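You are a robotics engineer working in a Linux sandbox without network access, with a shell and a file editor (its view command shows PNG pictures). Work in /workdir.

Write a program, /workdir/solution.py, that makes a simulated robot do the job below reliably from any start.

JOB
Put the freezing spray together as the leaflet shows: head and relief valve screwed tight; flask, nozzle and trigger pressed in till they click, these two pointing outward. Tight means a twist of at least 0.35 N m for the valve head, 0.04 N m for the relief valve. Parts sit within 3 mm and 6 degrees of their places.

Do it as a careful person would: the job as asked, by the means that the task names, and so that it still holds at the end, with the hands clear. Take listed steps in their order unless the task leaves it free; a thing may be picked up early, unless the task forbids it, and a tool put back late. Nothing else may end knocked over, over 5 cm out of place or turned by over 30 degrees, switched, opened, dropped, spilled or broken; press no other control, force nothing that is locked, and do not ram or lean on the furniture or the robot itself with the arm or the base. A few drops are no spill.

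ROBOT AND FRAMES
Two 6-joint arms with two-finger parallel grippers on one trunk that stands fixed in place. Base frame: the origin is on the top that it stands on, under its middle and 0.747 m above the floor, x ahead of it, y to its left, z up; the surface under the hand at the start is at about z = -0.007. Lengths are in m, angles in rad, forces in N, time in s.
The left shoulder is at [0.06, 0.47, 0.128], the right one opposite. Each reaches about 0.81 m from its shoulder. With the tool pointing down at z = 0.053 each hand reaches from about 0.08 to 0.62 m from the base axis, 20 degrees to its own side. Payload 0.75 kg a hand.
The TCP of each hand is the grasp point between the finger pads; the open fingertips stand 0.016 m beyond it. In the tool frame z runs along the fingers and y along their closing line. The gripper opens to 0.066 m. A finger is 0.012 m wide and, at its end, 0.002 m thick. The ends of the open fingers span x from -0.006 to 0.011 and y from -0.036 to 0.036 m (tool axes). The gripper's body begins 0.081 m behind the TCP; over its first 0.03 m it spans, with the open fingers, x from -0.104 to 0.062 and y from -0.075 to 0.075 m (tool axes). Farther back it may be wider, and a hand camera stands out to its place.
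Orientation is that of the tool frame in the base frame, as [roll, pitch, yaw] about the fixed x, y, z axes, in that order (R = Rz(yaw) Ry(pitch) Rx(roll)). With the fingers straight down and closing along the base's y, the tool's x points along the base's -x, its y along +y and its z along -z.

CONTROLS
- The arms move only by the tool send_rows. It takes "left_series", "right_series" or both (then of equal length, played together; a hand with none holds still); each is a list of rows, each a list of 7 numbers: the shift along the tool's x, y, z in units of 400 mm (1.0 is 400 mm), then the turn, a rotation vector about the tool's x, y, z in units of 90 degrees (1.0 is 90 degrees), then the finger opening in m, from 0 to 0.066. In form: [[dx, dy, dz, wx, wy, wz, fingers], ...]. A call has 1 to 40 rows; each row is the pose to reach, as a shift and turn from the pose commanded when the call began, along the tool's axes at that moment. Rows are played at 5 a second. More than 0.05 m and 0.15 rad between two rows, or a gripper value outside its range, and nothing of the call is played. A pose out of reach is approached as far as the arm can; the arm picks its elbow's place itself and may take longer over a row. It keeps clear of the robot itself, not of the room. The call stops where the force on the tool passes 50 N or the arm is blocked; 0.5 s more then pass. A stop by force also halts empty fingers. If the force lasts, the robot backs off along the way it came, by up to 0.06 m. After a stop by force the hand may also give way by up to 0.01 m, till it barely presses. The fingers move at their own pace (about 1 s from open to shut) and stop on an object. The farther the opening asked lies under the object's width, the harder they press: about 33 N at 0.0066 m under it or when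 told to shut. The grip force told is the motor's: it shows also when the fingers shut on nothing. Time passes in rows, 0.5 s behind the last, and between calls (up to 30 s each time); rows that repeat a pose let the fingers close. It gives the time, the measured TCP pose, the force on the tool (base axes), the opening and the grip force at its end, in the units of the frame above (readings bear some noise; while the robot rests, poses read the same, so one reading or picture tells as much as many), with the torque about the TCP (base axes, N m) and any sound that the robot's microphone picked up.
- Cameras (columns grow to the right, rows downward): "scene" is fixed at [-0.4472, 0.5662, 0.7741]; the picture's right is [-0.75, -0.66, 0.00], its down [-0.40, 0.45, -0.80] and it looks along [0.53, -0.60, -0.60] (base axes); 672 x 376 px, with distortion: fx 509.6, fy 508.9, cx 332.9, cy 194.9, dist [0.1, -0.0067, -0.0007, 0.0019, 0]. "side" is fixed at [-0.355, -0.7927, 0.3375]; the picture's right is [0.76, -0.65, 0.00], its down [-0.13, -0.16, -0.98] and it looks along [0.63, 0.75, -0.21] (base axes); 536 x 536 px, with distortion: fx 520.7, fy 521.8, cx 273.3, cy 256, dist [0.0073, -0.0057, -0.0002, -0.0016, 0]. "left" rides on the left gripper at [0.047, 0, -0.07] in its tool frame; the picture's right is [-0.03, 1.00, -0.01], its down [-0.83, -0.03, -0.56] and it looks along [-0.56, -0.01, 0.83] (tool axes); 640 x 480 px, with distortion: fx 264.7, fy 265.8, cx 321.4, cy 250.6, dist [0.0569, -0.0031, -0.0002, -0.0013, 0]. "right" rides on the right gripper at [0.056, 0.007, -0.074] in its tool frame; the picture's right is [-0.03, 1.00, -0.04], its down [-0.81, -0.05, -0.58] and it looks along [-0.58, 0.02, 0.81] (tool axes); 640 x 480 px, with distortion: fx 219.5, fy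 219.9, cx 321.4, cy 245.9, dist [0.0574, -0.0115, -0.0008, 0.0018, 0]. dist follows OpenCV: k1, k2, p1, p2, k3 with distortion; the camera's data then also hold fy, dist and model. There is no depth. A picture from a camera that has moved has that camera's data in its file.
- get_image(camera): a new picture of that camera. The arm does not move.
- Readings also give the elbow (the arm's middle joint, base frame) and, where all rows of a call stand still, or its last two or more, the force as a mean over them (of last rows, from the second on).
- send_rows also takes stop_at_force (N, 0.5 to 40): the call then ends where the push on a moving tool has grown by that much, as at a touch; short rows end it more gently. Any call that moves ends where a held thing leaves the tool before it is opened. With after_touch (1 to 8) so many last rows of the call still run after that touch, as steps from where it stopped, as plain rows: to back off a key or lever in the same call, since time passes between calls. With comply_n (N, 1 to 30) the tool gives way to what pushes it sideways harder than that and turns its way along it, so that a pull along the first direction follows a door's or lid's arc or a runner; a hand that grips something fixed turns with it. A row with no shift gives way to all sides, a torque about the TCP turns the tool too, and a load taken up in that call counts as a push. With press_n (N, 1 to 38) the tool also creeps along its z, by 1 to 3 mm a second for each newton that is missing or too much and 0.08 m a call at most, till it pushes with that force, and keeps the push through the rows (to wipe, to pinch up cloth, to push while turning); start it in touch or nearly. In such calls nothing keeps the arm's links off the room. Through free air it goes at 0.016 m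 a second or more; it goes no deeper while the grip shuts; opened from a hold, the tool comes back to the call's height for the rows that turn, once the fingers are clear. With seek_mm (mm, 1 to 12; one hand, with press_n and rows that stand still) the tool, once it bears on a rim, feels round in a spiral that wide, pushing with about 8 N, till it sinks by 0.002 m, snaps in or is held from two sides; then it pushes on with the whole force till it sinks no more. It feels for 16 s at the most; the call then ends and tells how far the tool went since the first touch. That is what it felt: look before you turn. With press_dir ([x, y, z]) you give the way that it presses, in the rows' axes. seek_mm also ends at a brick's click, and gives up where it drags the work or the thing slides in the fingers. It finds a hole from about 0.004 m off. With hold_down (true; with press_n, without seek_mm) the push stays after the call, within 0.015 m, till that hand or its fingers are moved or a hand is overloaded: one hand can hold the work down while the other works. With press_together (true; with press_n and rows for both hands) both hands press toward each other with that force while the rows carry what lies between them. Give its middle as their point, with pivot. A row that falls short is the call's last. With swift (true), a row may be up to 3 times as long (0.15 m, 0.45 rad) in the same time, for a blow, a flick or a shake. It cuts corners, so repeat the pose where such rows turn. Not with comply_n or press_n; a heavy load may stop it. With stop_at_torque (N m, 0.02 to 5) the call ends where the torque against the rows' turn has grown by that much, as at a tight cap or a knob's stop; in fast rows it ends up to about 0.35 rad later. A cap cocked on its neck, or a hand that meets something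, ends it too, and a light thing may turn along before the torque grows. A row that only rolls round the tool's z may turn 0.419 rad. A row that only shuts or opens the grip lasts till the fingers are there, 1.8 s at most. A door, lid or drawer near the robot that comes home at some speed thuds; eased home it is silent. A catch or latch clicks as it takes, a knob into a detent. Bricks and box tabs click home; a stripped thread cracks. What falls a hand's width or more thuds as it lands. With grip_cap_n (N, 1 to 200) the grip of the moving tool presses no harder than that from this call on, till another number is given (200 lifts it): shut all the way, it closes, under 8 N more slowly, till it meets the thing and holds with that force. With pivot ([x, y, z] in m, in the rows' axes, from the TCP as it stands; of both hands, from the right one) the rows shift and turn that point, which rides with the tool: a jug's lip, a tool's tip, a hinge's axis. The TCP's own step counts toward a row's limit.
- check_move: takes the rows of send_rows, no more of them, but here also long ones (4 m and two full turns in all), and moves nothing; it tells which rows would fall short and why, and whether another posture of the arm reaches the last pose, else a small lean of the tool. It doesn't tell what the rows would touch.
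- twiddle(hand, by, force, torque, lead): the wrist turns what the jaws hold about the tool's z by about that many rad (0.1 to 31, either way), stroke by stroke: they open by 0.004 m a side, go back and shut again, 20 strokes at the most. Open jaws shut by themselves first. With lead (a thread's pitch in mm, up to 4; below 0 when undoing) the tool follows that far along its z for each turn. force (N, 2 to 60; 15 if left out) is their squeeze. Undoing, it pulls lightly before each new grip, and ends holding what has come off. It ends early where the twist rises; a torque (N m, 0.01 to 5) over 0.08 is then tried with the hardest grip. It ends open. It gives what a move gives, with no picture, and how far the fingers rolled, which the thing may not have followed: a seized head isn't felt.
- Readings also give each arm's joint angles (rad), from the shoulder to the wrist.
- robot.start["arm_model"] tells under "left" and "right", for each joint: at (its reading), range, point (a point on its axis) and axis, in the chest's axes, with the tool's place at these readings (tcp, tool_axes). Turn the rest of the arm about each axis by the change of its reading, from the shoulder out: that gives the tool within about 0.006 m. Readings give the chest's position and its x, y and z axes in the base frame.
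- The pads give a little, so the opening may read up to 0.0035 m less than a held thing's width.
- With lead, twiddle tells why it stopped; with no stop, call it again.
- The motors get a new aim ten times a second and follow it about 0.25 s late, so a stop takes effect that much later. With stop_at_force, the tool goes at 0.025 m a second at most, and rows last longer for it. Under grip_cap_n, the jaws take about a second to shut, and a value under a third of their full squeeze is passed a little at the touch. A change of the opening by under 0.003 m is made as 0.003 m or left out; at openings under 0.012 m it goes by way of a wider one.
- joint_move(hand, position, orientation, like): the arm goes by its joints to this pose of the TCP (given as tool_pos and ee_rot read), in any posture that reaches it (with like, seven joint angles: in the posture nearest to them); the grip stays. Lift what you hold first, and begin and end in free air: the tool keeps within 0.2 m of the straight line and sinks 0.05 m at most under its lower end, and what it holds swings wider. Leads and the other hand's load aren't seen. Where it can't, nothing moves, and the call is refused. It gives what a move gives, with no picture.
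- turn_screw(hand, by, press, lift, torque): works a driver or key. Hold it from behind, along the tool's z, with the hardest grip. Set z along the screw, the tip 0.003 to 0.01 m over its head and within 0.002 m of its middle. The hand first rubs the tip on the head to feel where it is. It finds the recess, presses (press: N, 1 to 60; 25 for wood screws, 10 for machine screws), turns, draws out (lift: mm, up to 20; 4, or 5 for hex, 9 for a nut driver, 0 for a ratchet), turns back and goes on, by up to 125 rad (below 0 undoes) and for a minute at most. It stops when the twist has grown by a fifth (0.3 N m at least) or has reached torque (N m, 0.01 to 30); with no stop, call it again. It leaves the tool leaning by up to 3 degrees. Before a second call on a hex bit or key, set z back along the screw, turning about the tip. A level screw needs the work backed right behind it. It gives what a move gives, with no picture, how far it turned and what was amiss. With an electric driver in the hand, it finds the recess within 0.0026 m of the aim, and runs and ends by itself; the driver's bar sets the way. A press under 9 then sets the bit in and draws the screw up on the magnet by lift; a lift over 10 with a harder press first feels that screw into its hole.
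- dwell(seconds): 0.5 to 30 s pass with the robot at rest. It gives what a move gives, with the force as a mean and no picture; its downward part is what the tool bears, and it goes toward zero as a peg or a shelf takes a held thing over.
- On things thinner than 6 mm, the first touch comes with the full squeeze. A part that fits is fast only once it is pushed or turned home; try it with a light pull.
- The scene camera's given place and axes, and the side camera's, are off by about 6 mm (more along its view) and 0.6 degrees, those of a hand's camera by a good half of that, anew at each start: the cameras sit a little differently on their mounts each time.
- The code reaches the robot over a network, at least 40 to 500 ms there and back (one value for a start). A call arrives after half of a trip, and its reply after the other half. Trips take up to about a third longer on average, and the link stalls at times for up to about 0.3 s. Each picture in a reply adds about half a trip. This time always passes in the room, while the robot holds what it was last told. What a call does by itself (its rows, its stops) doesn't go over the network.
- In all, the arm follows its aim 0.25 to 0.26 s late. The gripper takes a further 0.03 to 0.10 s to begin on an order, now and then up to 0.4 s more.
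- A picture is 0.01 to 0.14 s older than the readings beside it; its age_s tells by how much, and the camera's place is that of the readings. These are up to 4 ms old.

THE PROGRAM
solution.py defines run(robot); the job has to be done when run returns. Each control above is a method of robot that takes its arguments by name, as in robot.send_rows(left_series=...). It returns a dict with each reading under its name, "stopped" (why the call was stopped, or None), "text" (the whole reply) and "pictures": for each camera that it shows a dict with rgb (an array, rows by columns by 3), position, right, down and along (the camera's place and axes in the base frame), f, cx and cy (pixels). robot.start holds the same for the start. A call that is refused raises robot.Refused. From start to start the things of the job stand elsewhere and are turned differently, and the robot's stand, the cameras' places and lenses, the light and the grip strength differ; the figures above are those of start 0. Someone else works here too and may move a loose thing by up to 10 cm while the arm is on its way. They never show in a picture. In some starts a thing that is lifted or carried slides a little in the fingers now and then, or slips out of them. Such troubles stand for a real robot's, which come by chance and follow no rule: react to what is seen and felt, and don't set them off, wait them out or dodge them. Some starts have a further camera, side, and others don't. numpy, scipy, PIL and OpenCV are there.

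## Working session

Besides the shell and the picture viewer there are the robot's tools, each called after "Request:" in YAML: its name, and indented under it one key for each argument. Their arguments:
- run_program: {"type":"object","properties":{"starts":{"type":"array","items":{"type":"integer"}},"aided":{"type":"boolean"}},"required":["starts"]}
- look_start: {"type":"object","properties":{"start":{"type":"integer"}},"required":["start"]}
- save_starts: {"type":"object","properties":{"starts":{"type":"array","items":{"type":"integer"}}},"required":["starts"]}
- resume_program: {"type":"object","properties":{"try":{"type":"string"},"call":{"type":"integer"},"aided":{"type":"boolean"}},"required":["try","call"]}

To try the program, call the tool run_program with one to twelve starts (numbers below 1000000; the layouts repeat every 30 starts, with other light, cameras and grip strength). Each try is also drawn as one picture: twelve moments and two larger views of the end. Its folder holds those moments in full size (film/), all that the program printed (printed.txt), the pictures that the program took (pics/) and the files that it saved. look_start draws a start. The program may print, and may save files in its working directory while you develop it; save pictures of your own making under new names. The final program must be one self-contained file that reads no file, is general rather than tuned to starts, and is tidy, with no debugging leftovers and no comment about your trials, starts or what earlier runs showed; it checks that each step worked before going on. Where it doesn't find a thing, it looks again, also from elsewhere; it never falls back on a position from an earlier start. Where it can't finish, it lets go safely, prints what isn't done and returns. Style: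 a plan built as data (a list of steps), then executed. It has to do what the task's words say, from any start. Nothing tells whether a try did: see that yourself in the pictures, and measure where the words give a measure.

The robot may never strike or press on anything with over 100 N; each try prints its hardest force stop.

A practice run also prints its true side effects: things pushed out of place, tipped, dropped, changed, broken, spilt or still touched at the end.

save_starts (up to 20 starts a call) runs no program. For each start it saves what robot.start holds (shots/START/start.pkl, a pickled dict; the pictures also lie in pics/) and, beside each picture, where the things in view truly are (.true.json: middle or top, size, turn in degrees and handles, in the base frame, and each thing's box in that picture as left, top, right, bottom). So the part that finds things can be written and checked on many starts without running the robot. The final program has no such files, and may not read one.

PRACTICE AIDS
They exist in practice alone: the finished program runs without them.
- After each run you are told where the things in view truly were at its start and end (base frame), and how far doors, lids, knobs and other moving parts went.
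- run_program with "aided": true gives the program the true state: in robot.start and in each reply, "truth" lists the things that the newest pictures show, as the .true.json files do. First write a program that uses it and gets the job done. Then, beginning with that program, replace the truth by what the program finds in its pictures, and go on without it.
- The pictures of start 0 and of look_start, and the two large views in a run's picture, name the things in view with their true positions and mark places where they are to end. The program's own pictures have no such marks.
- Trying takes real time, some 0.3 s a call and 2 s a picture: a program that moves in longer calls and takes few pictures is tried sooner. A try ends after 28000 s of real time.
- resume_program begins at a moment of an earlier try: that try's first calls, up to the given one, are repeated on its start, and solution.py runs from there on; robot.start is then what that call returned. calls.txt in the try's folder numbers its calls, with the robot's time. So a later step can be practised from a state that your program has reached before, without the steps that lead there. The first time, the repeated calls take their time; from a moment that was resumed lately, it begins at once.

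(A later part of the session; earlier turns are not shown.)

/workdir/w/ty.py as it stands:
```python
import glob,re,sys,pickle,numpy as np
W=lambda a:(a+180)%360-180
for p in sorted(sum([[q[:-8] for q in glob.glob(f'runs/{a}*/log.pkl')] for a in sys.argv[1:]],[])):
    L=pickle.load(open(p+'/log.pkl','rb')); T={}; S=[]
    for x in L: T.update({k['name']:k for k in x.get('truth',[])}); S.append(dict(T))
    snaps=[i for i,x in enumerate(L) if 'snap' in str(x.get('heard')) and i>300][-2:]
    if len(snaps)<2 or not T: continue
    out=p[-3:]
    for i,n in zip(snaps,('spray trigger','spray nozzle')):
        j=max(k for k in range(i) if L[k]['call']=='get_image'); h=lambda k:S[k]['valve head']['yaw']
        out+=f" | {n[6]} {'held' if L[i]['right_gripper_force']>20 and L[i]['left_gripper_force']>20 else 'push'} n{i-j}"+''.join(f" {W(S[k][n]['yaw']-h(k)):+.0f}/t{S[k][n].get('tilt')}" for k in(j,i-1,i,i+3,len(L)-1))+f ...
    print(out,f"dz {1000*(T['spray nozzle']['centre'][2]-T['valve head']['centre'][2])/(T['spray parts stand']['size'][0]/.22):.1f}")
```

Request:
run_program:
  starts: [326,311,323,325,327,328,302,324,319,307]
  aided: true

```text
start 326: the program ran to its end; ended at 1453 s after 977 calls; force stops 0; side effects: w cryo grip is still touched; w cryo head is still touched; picture: runs/096_start326/film.png
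truly, at the start (base frame, m): spray foot middle [0.223, 0.113, 0.007], turned -77.0 degrees; insulating sleeve middle [0.194, 0.393, 0.03], turned -119.0 degrees; seal ring middle [0.269, -0.007, 0.011]; dip tube middle [0.322, -0.079, 0.055], turned -35.0 degrees; spray flask middle [0.257, 0.214, 0.055], turned -91.0 degrees; valve head middle [0.067, 0.283, 0.018], turned -30.0 degrees; relief valve middle [0.256, -0.061, 0.017], turned 7.0 degrees; spray nozzle middle [0.201, -0.148, 0.041], turned 84.0 degrees; spray trigger middle [0.279, -0.174, 0.036], turned 63.0 degrees; spray parts stand middle [0.267, -0.087, 0.044], turned -111.0 degrees; leaflet middle [0.477, 0.082, 0.12], turned -92.0 degrees
truly, at the end (base frame, m): spray foot middle [0.115, -0.009, 0.007], turned -21.0 degrees; insulating sleeve middle [0.116, -0.008, 0.056], turned 110.0 degrees; seal ring middle [0.116, -0.009, 0.105]; dip tube middle [0.116, -0.009, 0.086], turned 7.0 degrees; spray flask middle [0.116, -0.009, 0.063], turned -45.0 degrees; valve head middle [0.116, -0.009, 0.13], turned -166.0 degrees; relief valve middle [0.116, -0.009, 0.157], turned -92.0 degrees; spray nozzle middle [0.202, -0.147, 0.041], turned 84.0 degrees; spray trigger middle [0.28, -0.161, 0.036], turned 70.0 degrees; spray parts stand middle [0.268, -0.085, 0.044], turned -110.0 degrees; leaflet middle [0.477, 0.082, 0.12], turned -92.0 degrees
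Setback (screw the relief valve on tight): the fingers missed the valve
CRASH me.time()-T0>CAP or os.path.exists('/workdir/STOP'): raise RuntimeError('time cap')
                                                              ^^^^^^^^^^^^^^^^^^^^^^^^^^^^^^
RuntimeError: time cap

978 calls, 5605 s, cpu 159 s

start 311: the program ran to its end; ended at 1492 s after 1087 calls; force stops 0; side effects: w cryo grip is still touched; w cryo nozzle is still touched; picture: runs/096_start311/film.png
truly, at the start (base frame, m): spray foot middle [0.171, 0.113, 0.011], turned -119.0 degrees; insulating sleeve middle [0.156, 0.304, 0.034], turned -75.0 degrees; seal ring middle [0.033, -0.165, 0.016]; dip tube middle [0.106, -0.178, 0.06], turned 147.0 degrees; spray flask middle [0.227, 0.222, 0.059], turned -64.0 degrees; valve head middle [0.151, 0.211, 0.022], turned -60.0 degrees; relief valve middle [0.026, -0.231, 0.021], turned -139.0 degrees; spray nozzle middle [0.064, -0.321, 0.045], turned 55.0 degrees; spray trigger middle [0.127, -0.291, 0.041], turned 100.0 degrees; leaflet middle [0.403, 0.07, 0.13], turned -89.0 degrees; drying beads tub middle [0.43, -0.608, 0.042], turned -87.0 degrees; spray parts stand middle [0.077, -0.232, 0.048], turned -80.0 degrees
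truly, at the end (base frame, m): spray foot middle [0.117, 0.0, 0.01], turned -138.0 degrees; insulating sleeve middle [0.117, 0.001, 0.057], turned -138.0 degrees; seal ring middle [0.117, -0.001, 0.107]; dip tube middle [0.117, -0.001, 0.089], turned 84.0 degrees; spray flask middle [0.117, 0.0, 0.066], turned -125.0 degrees; valve head middle [0.117, 0.0, 0.133], turned -152.0 degrees; relief valve middle [0.117, 0.0, 0.159], turned -7.0 degrees; spray nozzle middle [0.088, -0.082, 0.188], turned -153.0 degrees; spray trigger middle [0.145, 0.014, 0.132], turned -153.0 degrees; spray parts stand middle [0.077, -0.232, 0.048], turned -80.0 degrees; leaflet middle [0.403, 0.07, 0.13], turned -89.0 degrees
Setback (screw the relief valve on tight): stopped in row 3 (right hand): the held thing left the tool; the commanded pose is now the measured one
CRASH me.time()-T0>CAP or os.path.exists('/workdir/STOP'): raise RuntimeError('time cap')
                                                              ^^^^^^^^^^^^^^^^^^^^^^^^^^^^^^
RuntimeError: time cap

1088 calls, 5613 s, cpu 157 s

start 323: the program ran to its end; ended at 1525 s after 1086 calls; force stops 1, the hardest at 61 N; side effects: none; picture: runs/096_start323/film.png
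truly, at the start (base frame, m): spray foot middle [0.189, 0.094, 0.005], turned -61.0 degrees; insulating sleeve middle [0.097, 0.328, 0.028], turned -98.0 degrees; seal ring middle [0.168, -0.066, 0.01]; dip tube middle [0.239, -0.072, 0.053], turned 100.0 degrees; spray flask middle [0.274, 0.212, 0.052], turned -108.0 degrees; valve head middle [0.003, 0.257, 0.016], turned -120.0 degrees; relief valve middle [0.142, -0.144, 0.015], turned 169.0 degrees; spray nozzle middle [0.153, -0.228, 0.038], turned 170.0 degrees; spray trigger middle [0.23, -0.206, 0.034], turned 89.0 degrees; leaflet middle [0.405, 0.213, 0.116], turned -87.0 degrees; spray parts stand middle [0.194, -0.14, 0.042], turned -91.0 degrees; drying beads tub middle [0.573, -0.443, 0.038], turned -150.0 degrees
truly, at the end (base frame, m): spray foot middle [0.105, 0.012, 0.005], turned -152.0 degrees; insulating sleeve middle [0.105, 0.012, 0.052], turned -90.0 degrees; seal ring middle [0.106, 0.012, 0.1]; dip tube middle [0.106, 0.012, 0.082], turned 37.0 degrees; spray flask middle [0.105, 0.012, 0.06], turned -169.0 degrees; valve head middle [0.105, 0.012, 0.125], turned -154.0 degrees; relief valve middle [0.105, 0.012, 0.151], turned 103.0 degrees; spray nozzle middle [0.067, -0.007, 0.155], turned -153.0 degrees; spray trigger middle [0.133, 0.025, 0.125], turned -156.0 degrees; leaflet middle [0.405, 0.213, 0.116], turned -87.0 degrees; spray parts stand middle [0.196, -0.14, 0.042], turned -92.0 degrees; drying beads tub middle [0.573, -0.443, 0.038], turned -150.0 degrees
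Setback (press the trigger on, pointing outward): the trigger caught on its way in
Setback (press the nozzle on, pointing outward): the nozzle has not gone home
Setback (check that the valve head is still tight): stopped in row 10 (right hand): the force on the tool passed its limit at 61 N (the readings are from after the stop) (hand on the other arm); the commanded pose is now the measured one
Setback (check that the valve head is still tight): the right arm does not reach
Setback (check that the valve head is still tight): the right arm does not reach
Setback (check that the valve head is still tight): the right arm does not reach
Setback (check that the valve head is still tight): the right arm does not reach
Setback (check that the valve head is still tight): the right arm does not reach
Not done: check that the valve head is still tight; clear the hands and check the spray
1087 calls, 4728 s, cpu 158 s

start 325: the program ran to its end; ended at 1171 s after 685 calls; force stops 0; side effects: none; picture: runs/096_start325/film.png
truly, at the start (base frame, m): spray foot middle [0.137, 0.012, 0.005], turned -56.0 degrees; insulating sleeve middle [0.195, 0.34, 0.028], turned -75.0 degrees; seal ring middle [0.198, -0.086, 0.009]; dip tube middle [0.265, -0.086, 0.053], turned -131.0 degrees; spray flask middle [0.148, 0.22, 0.053], turned -90.0 degrees; valve head middle [0.051, 0.231, 0.016], turned -94.0 degrees; relief valve middle [0.187, -0.158, 0.015], turned 172.0 degrees; spray nozzle middle [0.184, -0.232, 0.038], turned -93.0 degrees; spray trigger middle [0.256, -0.224, 0.034], turned 87.0 degrees; leaflet middle [0.383, 0.157, 0.118], turned -92.0 degrees; spray parts stand middle [0.222, -0.155, 0.042], turned -93.0 degrees
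truly, at the end (base frame, m): spray foot middle [0.124, 0.009, 0.005], turned 44.0 degrees; insulating sleeve middle [0.124, 0.01, 0.053], turned -136.0 degrees; seal ring middle [0.123, 0.007, 0.102]; dip tube middle [0.124, 0.01, 0.083], turned 23.0 degrees; spray flask middle [0.124, 0.009, 0.06], turned 49.0 degrees; valve head middle [0.124, 0.009, 0.127], turned -174.0 degrees; relief valve middle [0.124, 0.009, 0.153], turned -25.0 degrees; spray nozzle middle [0.081, 0.004, 0.158], turned -173.0 degrees; spray trigger middle [0.155, 0.012, 0.127], turned -174.0 degrees; spray parts stand middle [0.222, -0.156, 0.042], turned -93.0 degrees; leaflet middle [0.383, 0.157, 0.118], turned -92.0 degrees
The spray is put together.
686 calls, 3255 s, cpu 128 s

start 327: the program ran to its end; ended at 1455 s after 930 calls; force stops 0; side effects: none; picture: runs/096_start327/film.png
truly, at the start (base frame, m): spray foot middle [0.164, 0.002, 0.011], turned -62.0 degrees; insulating sleeve middle [0.095, 0.21, 0.033], turned -94.0 degrees; seal ring middle [0.035, -0.1, 0.015]; dip tube middle [0.094, -0.162, 0.058], turned -141.0 degrees; spray flask middle [0.23, 0.154, 0.057], turned -135.0 degrees; valve head middle [0.268, 0.223, 0.021], turned -84.0 degrees; relief valve middle [0.011, -0.161, 0.02], turned 20.0 degrees; spray nozzle middle [0.005, -0.246, 0.043], turned -102.0 degrees; spray trigger middle [0.075, -0.248, 0.039], turned 78.0 degrees; leaflet middle [0.389, -0.104, 0.136], turned -101.0 degrees; spray parts stand middle [0.053, -0.177, 0.047], turned -102.0 degrees; drying beads tub middle [0.418, -0.732, 0.043], turned -103.0 degrees
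truly, at the end (base frame, m): spray foot middle [0.137, -0.019, 0.011], turned -50.0 degrees; insulating sleeve middle [0.136, -0.018, 0.057], turned -15.0 degrees; seal ring middle [0.136, -0.02, 0.105]; dip tube middle [0.137, -0.018, 0.087], turned -149.0 degrees; spray flask middle [0.137, -0.019, 0.065], turned -152.0 degrees; valve head middle [0.137, -0.019, 0.13], turned 170.0 degrees; relief valve middle [0.137, -0.019, 0.156], turned -18.0 degrees; spray nozzle middle [0.095, -0.012, 0.16], turned 171.0 degrees; spray trigger middle [0.166, -0.025, 0.129], turned 170.0 degrees; spray parts stand middle [0.053, -0.18, 0.047], turned -102.0 degrees; leaflet middle [0.389, -0.104, 0.136], turned -101.0 degrees
The spray is put together.
931 calls, 4776 s, cpu 161 s

start 328: the program ran to its end; ended at 1377 s after 949 calls; force stops 0; side effects: none; picture: runs/096_start328/film.png
truly, at the start (base frame, m): spray foot middle [0.152, -0.028, 0.007], turned 59.0 degrees; insulating sleeve middle [0.082, -0.304, 0.03], turned 88.0 degrees; seal ring middle [0.093, 0.152, 0.012]; dip tube middle [0.025, 0.18, 0.056], turned -165.0 degrees; spray flask middle [0.042, -0.16, 0.055], turned 99.0 degrees; valve head middle [0.111, -0.189, 0.018], turned 86.0 degrees; relief valve middle [0.079, 0.206, 0.017], turned -152.0 degrees; spray nozzle middle [0.107, 0.299, 0.041], turned 85.0 degrees; spray trigger middle [0.031, 0.281, 0.036], turned -89.0 degrees; spray parts stand middle [0.067, 0.224, 0.044], turned 85.0 degrees
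truly, at the end (base frame, m): spray foot middle [0.126, 0.002, 0.007], turned -152.0 degrees; insulating sleeve middle [0.126, 0.002, 0.055], turned 26.0 degrees; seal ring middle [0.124, 0.002, 0.104]; dip tube middle [0.126, 0.002, 0.085], turned 19.0 degrees; spray flask middle [0.126, 0.002, 0.063], turned -71.0 degrees; valve head middle [0.126, 0.002, 0.128], turned -7.0 degrees; relief valve middle [0.126, 0.002, 0.155], turned -129.0 degrees; spray nozzle middle [0.169, -0.002, 0.159], turned -6.0 degrees; spray trigger middle [0.095, 0.006, 0.128], turned -7.0 degrees; spray parts stand middle [0.068, 0.227, 0.044], turned 84.0 degrees
Setback (lay the seal ring round the neck): the ring does not show in the fingers
Setback (set the valve head on the neck): stopped in row 6 (right hand): the held thing left the tool; the commanded pose is now the measured one
The spray is put together.
950 calls, 4475 s, cpu 149 s

start 302: the program ran to its end; ended at 971 s after 697 calls; force stops 0; side effects: none; picture: runs/096_start302/film.png
truly, at the start (base frame, m): spray foot middle [0.172, 0.042, 0.012], turned -106.0 degrees; insulating sleeve middle [0.098, 0.181, 0.036], turned -145.0 degrees; seal ring middle [0.171, -0.132, 0.017]; dip tube middle [0.235, -0.164, 0.062], turned 33.0 degrees; spray flask middle [0.238, 0.136, 0.061], turned -132.0 degrees; valve head middle [0.175, 0.282, 0.023], turned -117.0 degrees; relief valve middle [0.157, -0.196, 0.022], turned -41.0 degrees; spray nozzle middle [0.144, -0.28, 0.046], turned -99.0 degrees; spray trigger middle [0.217, -0.279, 0.042], turned 81.0 degrees; leaflet middle [0.427, -0.134, 0.133], turned -110.0 degrees; spray parts stand middle [0.19, -0.206, 0.05], turned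 -99.0 degrees
truly, at the end (base frame, m): spray foot middle [0.139, -0.012, 0.012], turned 76.0 degrees; insulating sleeve middle [0.139, -0.012, 0.061], turned -77.0 degrees; seal ring middle [0.14, -0.011, 0.111]; dip tube middle [0.14, -0.011, 0.092], turned -140.0 degrees; spray flask middle [0.139, -0.012, 0.069], turned 51.0 degrees; valve head middle [0.139, -0.012, 0.136], turned -167.0 degrees; relief valve middle [0.139, -0.012, 0.163], turned -119.0 degrees; spray nozzle middle [0.096, -0.022, 0.167], turned -166.0 degrees; spray trigger middle [0.17, -0.004, 0.136], turned -162.0 degrees; spray parts stand middle [0.188, -0.21, 0.05], turned -99.0 degrees; leaflet middle [0.427, -0.134, 0.133], turned -110.0 degrees
The spray is put together.
698 calls, 3023 s, cpu 125 s

start 324: the program ran to its end; ended at 1276 s after 844 calls; force stops 0; side effects: none; picture: runs/096_start324/film.png
truly, at the start (base frame, m): spray foot middle [0.101, 0.057, 0.003], turned -81.0 degrees; insulating sleeve middle [-0.015, 0.248, 0.025], turned -120.0 degrees; seal ring middle [0.158, -0.17, 0.007]; dip tube middle [0.227, -0.173, 0.05], turned -11.0 degrees; spray flask middle [0.208, 0.186, 0.05], turned -72.0 degrees; valve head middle [0.064, 0.204, 0.013], turned -75.0 degrees; relief valve middle [0.18, -0.235, 0.012], turned -94.0 degrees; spray nozzle middle [0.188, -0.309, 0.036], turned -77.0 degrees; spray trigger middle [0.259, -0.291, 0.031], turned 96.0 degrees; leaflet middle [0.373, 0.203, 0.133], turned -71.0 degrees; drying beads tub middle [0.606, -0.482, 0.037], turned -110.0 degrees; spray parts stand middle [0.202, -0.227, 0.039], turned -77.0 degrees
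truly, at the end (base frame, m): spray foot middle [0.121, -0.011, 0.003], turned 155.0 degrees; insulating sleeve middle [0.121, -0.011, 0.05], turned -126.0 degrees; seal ring middle [0.12, -0.012, 0.097]; dip tube middle [0.121, -0.01, 0.079], turned 169.0 degrees; spray flask middle [0.121, -0.011, 0.057], turned 108.0 degrees; valve head middle [0.121, -0.011, 0.122], turned -165.0 degrees; relief valve middle [0.121, -0.011, 0.148], turned 163.0 degrees; spray nozzle middle [0.08, -0.022, 0.153], turned -164.0 degrees; spray trigger middle [0.15, -0.004, 0.122], turned -167.0 degrees; spray parts stand middle [0.202, -0.227, 0.039], turned -77.0 degrees; leaflet middle [0.373, 0.203, 0.133], turned -71.0 degrees
Setback (set the valve head on the neck): the head is not where it was
Setback (screw the relief valve on tight): the fingers missed the valve
The spray is put together.
845 calls, 4376 s, cpu 151 s

start 319: the program ran to its end; ended at 1331 s after 913 calls; force stops 0; side effects: none; picture: runs/096_start319/film.png
truly, at the start (base frame, m): spray foot middle [0.154, 0.015, 0.004], turned -53.0 degrees; insulating sleeve middle [0.027, 0.297, 0.027], turned -82.0 degrees; seal ring middle [0.218, -0.199, 0.009]; dip tube middle [0.294, -0.206, 0.053], turned 4.0 degrees; spray flask middle [0.038, 0.099, 0.053], turned -104.0 degrees; valve head middle [-0.012, 0.176, 0.015], turned -69.0 degrees; relief valve middle [0.238, -0.287, 0.014], turned -8.0 degrees; spray nozzle middle [0.257, -0.348, 0.038], turned -75.0 degrees; spray trigger middle [0.336, -0.32, 0.034], turned 113.0 degrees; drying beads tub middle [0.602, -0.542, 0.036], turned -101.0 degrees; spray parts stand middle [0.269, -0.262, 0.041], turned -75.0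 degrees; leaflet middle [0.337, 0.158, 0.118], turned -84.0 degrees
truly, at the end (base frame, m): spray foot middle [0.124, -0.012, 0.004], turned 169.0 degrees; insulating sleeve middle [0.124, -0.012, 0.053], turned -151.0 degrees; seal ring middle [0.124, -0.015, 0.102]; dip tube middle [0.125, -0.012, 0.083], turned -159.0 degrees; spray flask middle [0.124, -0.012, 0.06], turned 88.0 degrees; valve head middle [0.124, -0.012, 0.128], turned -167.0 degrees; relief valve middle [0.124, -0.012, 0.155], turned 180.0 degrees; spray nozzle middle [0.081, -0.022, 0.159], turned -166.0 degrees; spray trigger middle [0.155, -0.005, 0.127], turned -167.0 degrees; spray parts stand middle [0.268, -0.263, 0.041], turned -76.0 degrees; leaflet middle [0.337, 0.158, 0.118], turned -84.0 degrees
The spray is put together.
914 calls, 4577 s, cpu 151 s

start 307: the program ran to its end; ended at 1319 s after 850 calls; force stops 0; side effects: none; picture: runs/096_start307/film.png
truly, at the start (base frame, m): spray foot middle [0.154, -0.103, 0.009], turned 90.0 degrees; insulating sleeve middle [0.202, -0.357, 0.032], turned 133.0 degrees; seal ring middle [0.165, 0.04, 0.013]; dip tube middle [0.094, 0.063, 0.057], turned 171.0 degrees; spray flask middle [0.108, -0.245, 0.056], turned 113.0 degrees; valve head middle [0.216, -0.256, 0.019], turned 126.0 degrees; relief valve middle [0.146, 0.087, 0.019], turned -108.0 degrees; spray nozzle middle [0.159, 0.19, 0.042], turned 92.0 degrees; spray trigger middle [0.091, 0.189, 0.036], turned -87.0 degrees; spray parts stand middle [0.13, 0.111, 0.045], turned 92.0 degrees
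truly, at the end (base frame, m): spray foot middle [0.247, 0.0, 0.009], turned -107.0 degrees; insulating sleeve middle [0.247, -0.001, 0.056], turned -155.0 degrees; seal ring middle [0.248, 0.0, 0.104]; dip tube middle [0.246, 0.0, 0.086], turned -30.0 degrees; spray flask middle [0.247, 0.0, 0.064], turned 12.0 degrees; valve head middle [0.247, 0.0, 0.129], turned 159.0 degrees; relief valve middle [0.247, 0.0, 0.155], turned -99.0 degrees; spray nozzle middle [0.206, 0.016, 0.158], turned 159.0 degrees; spray trigger middle [0.275, -0.011, 0.129], turned 161.0 degrees; spray parts stand middle [0.129, 0.114, 0.045], turned 92.0 degrees
Setback (make sure of the trigger on the stand): the trigger caught on its way in
Setback (hang the dip tube into the flask): stopped in row 6 (left hand): the held thing left the tool; the commanded pose is now the measured one
The spray is put together.
851 calls, 4323 s, cpu 126 s
```

```bash
cd /workdir && export OMP_NUM_THREADS=1 OPENBLAS_NUM_THREADS=1; python w/ty.py 096; for r in runs/096*; do echo -n "${r#runs/096_start}: "; grep "^== [0-9]" $r/log.txt | awk '{for(i=1;i<=NF;i++) if($i=="real") printf "%s:%s ",$2,$(i+1)}'; echo; grep "^offset" $r/log.txt | awk '{printf "%s%s ",$2,$3}'; echo; done; cat w/rf.py; python w/rf.py 096
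```

```text
302 | t held n10 +0/t1 +5/t1 +5/t1 +5/t0 +5/t0 dh+0 | n held n21 +2/t2 +2/t2 +2/t2 +2/t2 +1/t2 dh+0 dz 32.2
307 | t held n12 +1/t1 +2/t2 +2/t0 +2/t0 +2/t0 dh+0 | n held n21 +1/t3 +1/t6 +0/t6 +1/t5 +0/t4 dh+0 dz 31.0
319 | t held n14 +0/t2 +0/t3 +0/t1 +0/t0 +0/t0 dh+0 | n held n13 +2/t1 +1/t1 +1/t0 +1/t0 +1/t0 dh+1 dz 32.2
323 | t held n21 +0/t1 -2/t3 -2/t2 -3/t0 -2/t0 dh+0 | n push n12 +0/t1 -1/t2 +1/t2 +1/t2 +1/t2 dh-1 dz 32.2
324 | t held n10 -1/t3 -2/t4 -2/t0 -2/t0 -2/t0 dh+2 | n held n9 +4/t5 +1/t3 +1/t2 +1/t4 +1/t3 dh+0 dz 33.4
325 | t held n8 +1/t0 +0/t0 +0/t0 +0/t0 +0/t0 dh+1 | n held n17 +1/t0 +1/t1 +1/t1 +1/t1 +1/t1 dh+0 dz 32.6
327 | t held n18 +2/t18 +0/t2 +1/t2 +1/t0 +0/t0 dh-2 | n held n16 +1/t0 +1/t2 +2/t1 +2/t1 +1/t1 dh+0 dz 32.4
328 | t held n17 +0/t2 +0/t2 +0/t1 +0/t0 +0/t0 dh+0 | n held n15 +1/t2 +0/t2 +0/t2 +0/t2 +1/t2 dh+0 dz 32.9
302: 0:1 1:218 2:295 3:360 4:439 5:439 6:439 7:439 8:532 9:603 10:669 11:691 12:1216 13:1676 14:2418 15:2589 16:2733 17:2900 18:2987 
2.94(3.3, 2.27(2.6, 0.96(1.3, 
307: 0:0 1:239 2:320 3:408 4:508 5:508 6:508 6:639 7:663 8:842 8:874 9:967 10:1048 11:1075 12:1830 13:2284 14:3079 15:3354 16:3923 17:4133 18:4278 
2.36(4.0, 0.64(2.0, 
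311: 0:1 1:243 2:323 3:406 4:487 5:487 6:487 7:487 8:651 9:720 10:788 11:812 12:1451 13:4813 13:5233 14:5323 15:5334 16:5530 
2.94(3.7, 1.29(2.1, 2.08(2.3, 1.91(2.9, 1.41(2.3, 2.43(2.9, 1.99(3.8, 2.92(4.2, 1.87(4.0, 1.96(3.3, 0.59(0.3, 
319: 0:0 1:223 2:294 3:389 4:478 5:478 6:478 7:518 8:595 9:665 10:729 11:755 12:1240 13:3223 14:3828 15:3970 16:4095 17:4388 18:4535 
2.59(2.9, 2.19(3.6, 1.82(3.0, 1.82(2.9, 2.05(3.5, 1.39(3.3, 2.12(4.9, 1.22(3.2, 
323: 0:0 1:247 2:325 3:420 4:500 5:596 6:596 7:596 8:677 9:742 10:818 11:851 12:1438 13:2469 14:3073 15:3083 15:3665 16:4030 16:4361 17:4688 17:4706 17:4709 17:4713 17:4716 17:4719 
2.08(3.6, 2.09(3.3, 2.81(4.1, 0.64(1.4, 
324: 0:1 1:221 2:298 3:356 4:444 5:444 6:444 7:481 8:550 9:621 9:640 10:715 11:742 12:1397 13:2512 13:3276 14:3431 15:3687 16:3866 17:4189 18:4333 
2.06(3.0, 2.13(2.7, 2.49(3.6, 1.03(2.0, 
325: 0:0 1:242 2:326 3:408 4:502 5:582 6:582 7:582 8:670 9:757 10:827 11:850 12:1686 13:2021 14:2596 15:2705 16:2867 17:3060 18:3186 
2.91(3.9, 1.22(2.3, 
326: 0:1 1:239 2:316 3:391 4:477 5:541 6:541 7:580 8:667 9:749 10:816 11:840 12:1495 13:4503 13:5181 14:5428 
1.89(3.6, 2.59(2.9, 2.22(4.0, 1.86(2.9, 1.45(2.1, 2.09(2.5, 1.98(3.0, 1.58(2.3, 1.28(0.9, 
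327: 0:1 1:247 2:330 3:412 4:498 5:561 6:561 7:561 8:635 9:726 10:801 11:825 12:1734 13:3295 14:3963 15:3988 16:4338 17:4548 18:4727 
2.41(2.6, 2.98(3.8, 1.63(2.1, 2.12(4.1, 1.69(2.9, 0.06(0.9, 
328: 0:1 1:240 2:317 3:392 4:484 5:484 6:484 7:531 7:575 8:670 9:745 9:787 10:866 11:891 12:1701 13:3167 14:3839 15:3862 16:4148 17:4352 18:4432 
2.05(3.4, 1.55(1.7, 3.28(4.3, 2.05(3.5, 0.87(2.9, 
# ring centre offset in the flask's frame, averaged over each phase after seat_ring
import glob,re,sys,pickle,numpy as np
def vec(T):
    t,f,h=T['seal ring'],T['spray flask'],T['valve head']
    o=np.array(h['centre'][:2])*.62+.38*(np.array(f['centre'][:2]))
    e=(t['centre'][:2]-o)*1000
    return complex(*e)*np.exp(-1j*np.radians(f['yaw']))
for p in sorted(sum([glob.glob(f'runs/{a}*') for a in sys.argv[1:]],[])):
    t=open(p+'/log.txt').read(); B=re.findall(r'^bulge (\S+)',t,re.M); M=[re.search(k+r' call (\d+)',t) for k in('screw valve','face','mount trigger','snug','finish')]
    if not M[0] or not B: continue
    L=pickle.load(open(p+'/log.pkl','rb')); T={}; S=[]
    for x in L: T.update({k['name']:k for k in x.get('truth',[])}); S.append(dict(T))
    N=[int(m[1]) for m in M if m]+[len(S)]; N=[N[0]-7]+N; V=[np.mean(list({vec(s) for s in S[a:b]})) for a,b in zip(N,N[1:])]
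    print(p[-3:],'+'.join(B[-3:]),*[f'{abs(v):.1f}@{np.degrees(np.angle(v)):.0f}' for v in V],'all',f'{abs(np.mean(V)):.1f}')
302 0.68+0.00+0.00 1.0@-12 0.8@-28 1.1@-25 1.1@-15 1.2@-18 1.1@-24 all 1.0
307 0.00+0.00+0.50 2.2@-27 1.6@-26 1.4@-28 1.3@-35 1.5@-31 1.0@-23 all 1.5
311 0.58+0.03+0.00 0.0@122 0.6@13 1.0@-37 0.7@-4 all 0.5
319 0.00+0.14+1.09 3.2@-169 3.1@-175 2.8@-174 2.7@-176 2.7@-179 2.5@-178 all 2.8
323 0.00+0.65+0.01 1.0@174 1.4@-174 2.0@178 1.3@-167 1.0@169 all 1.3
324 0.00+0.56+0.50 2.0@128 1.8@115 1.8@123 1.2@102 1.4@116 1.4@117 all 1.6
325 0.00+1.22+0.00 1.8@-160 1.8@-163 1.8@-161 1.8@-161 1.7@-161 1.8@-173 all 1.8
326 1.17+0.57+0.00 1.0@-15 0.7@44 0.7@29 all 0.7
327 0.00+0.00+0.00 0.5@-53 0.8@-7 0.7@9 0.5@34 0.6@23 0.7@17 all 0.6
328 0.68+0.00+0.00 2.3@-95 2.2@-97 2.2@-82 2.2@-82 2.1@-95 2.0@-109 all 2.1
```

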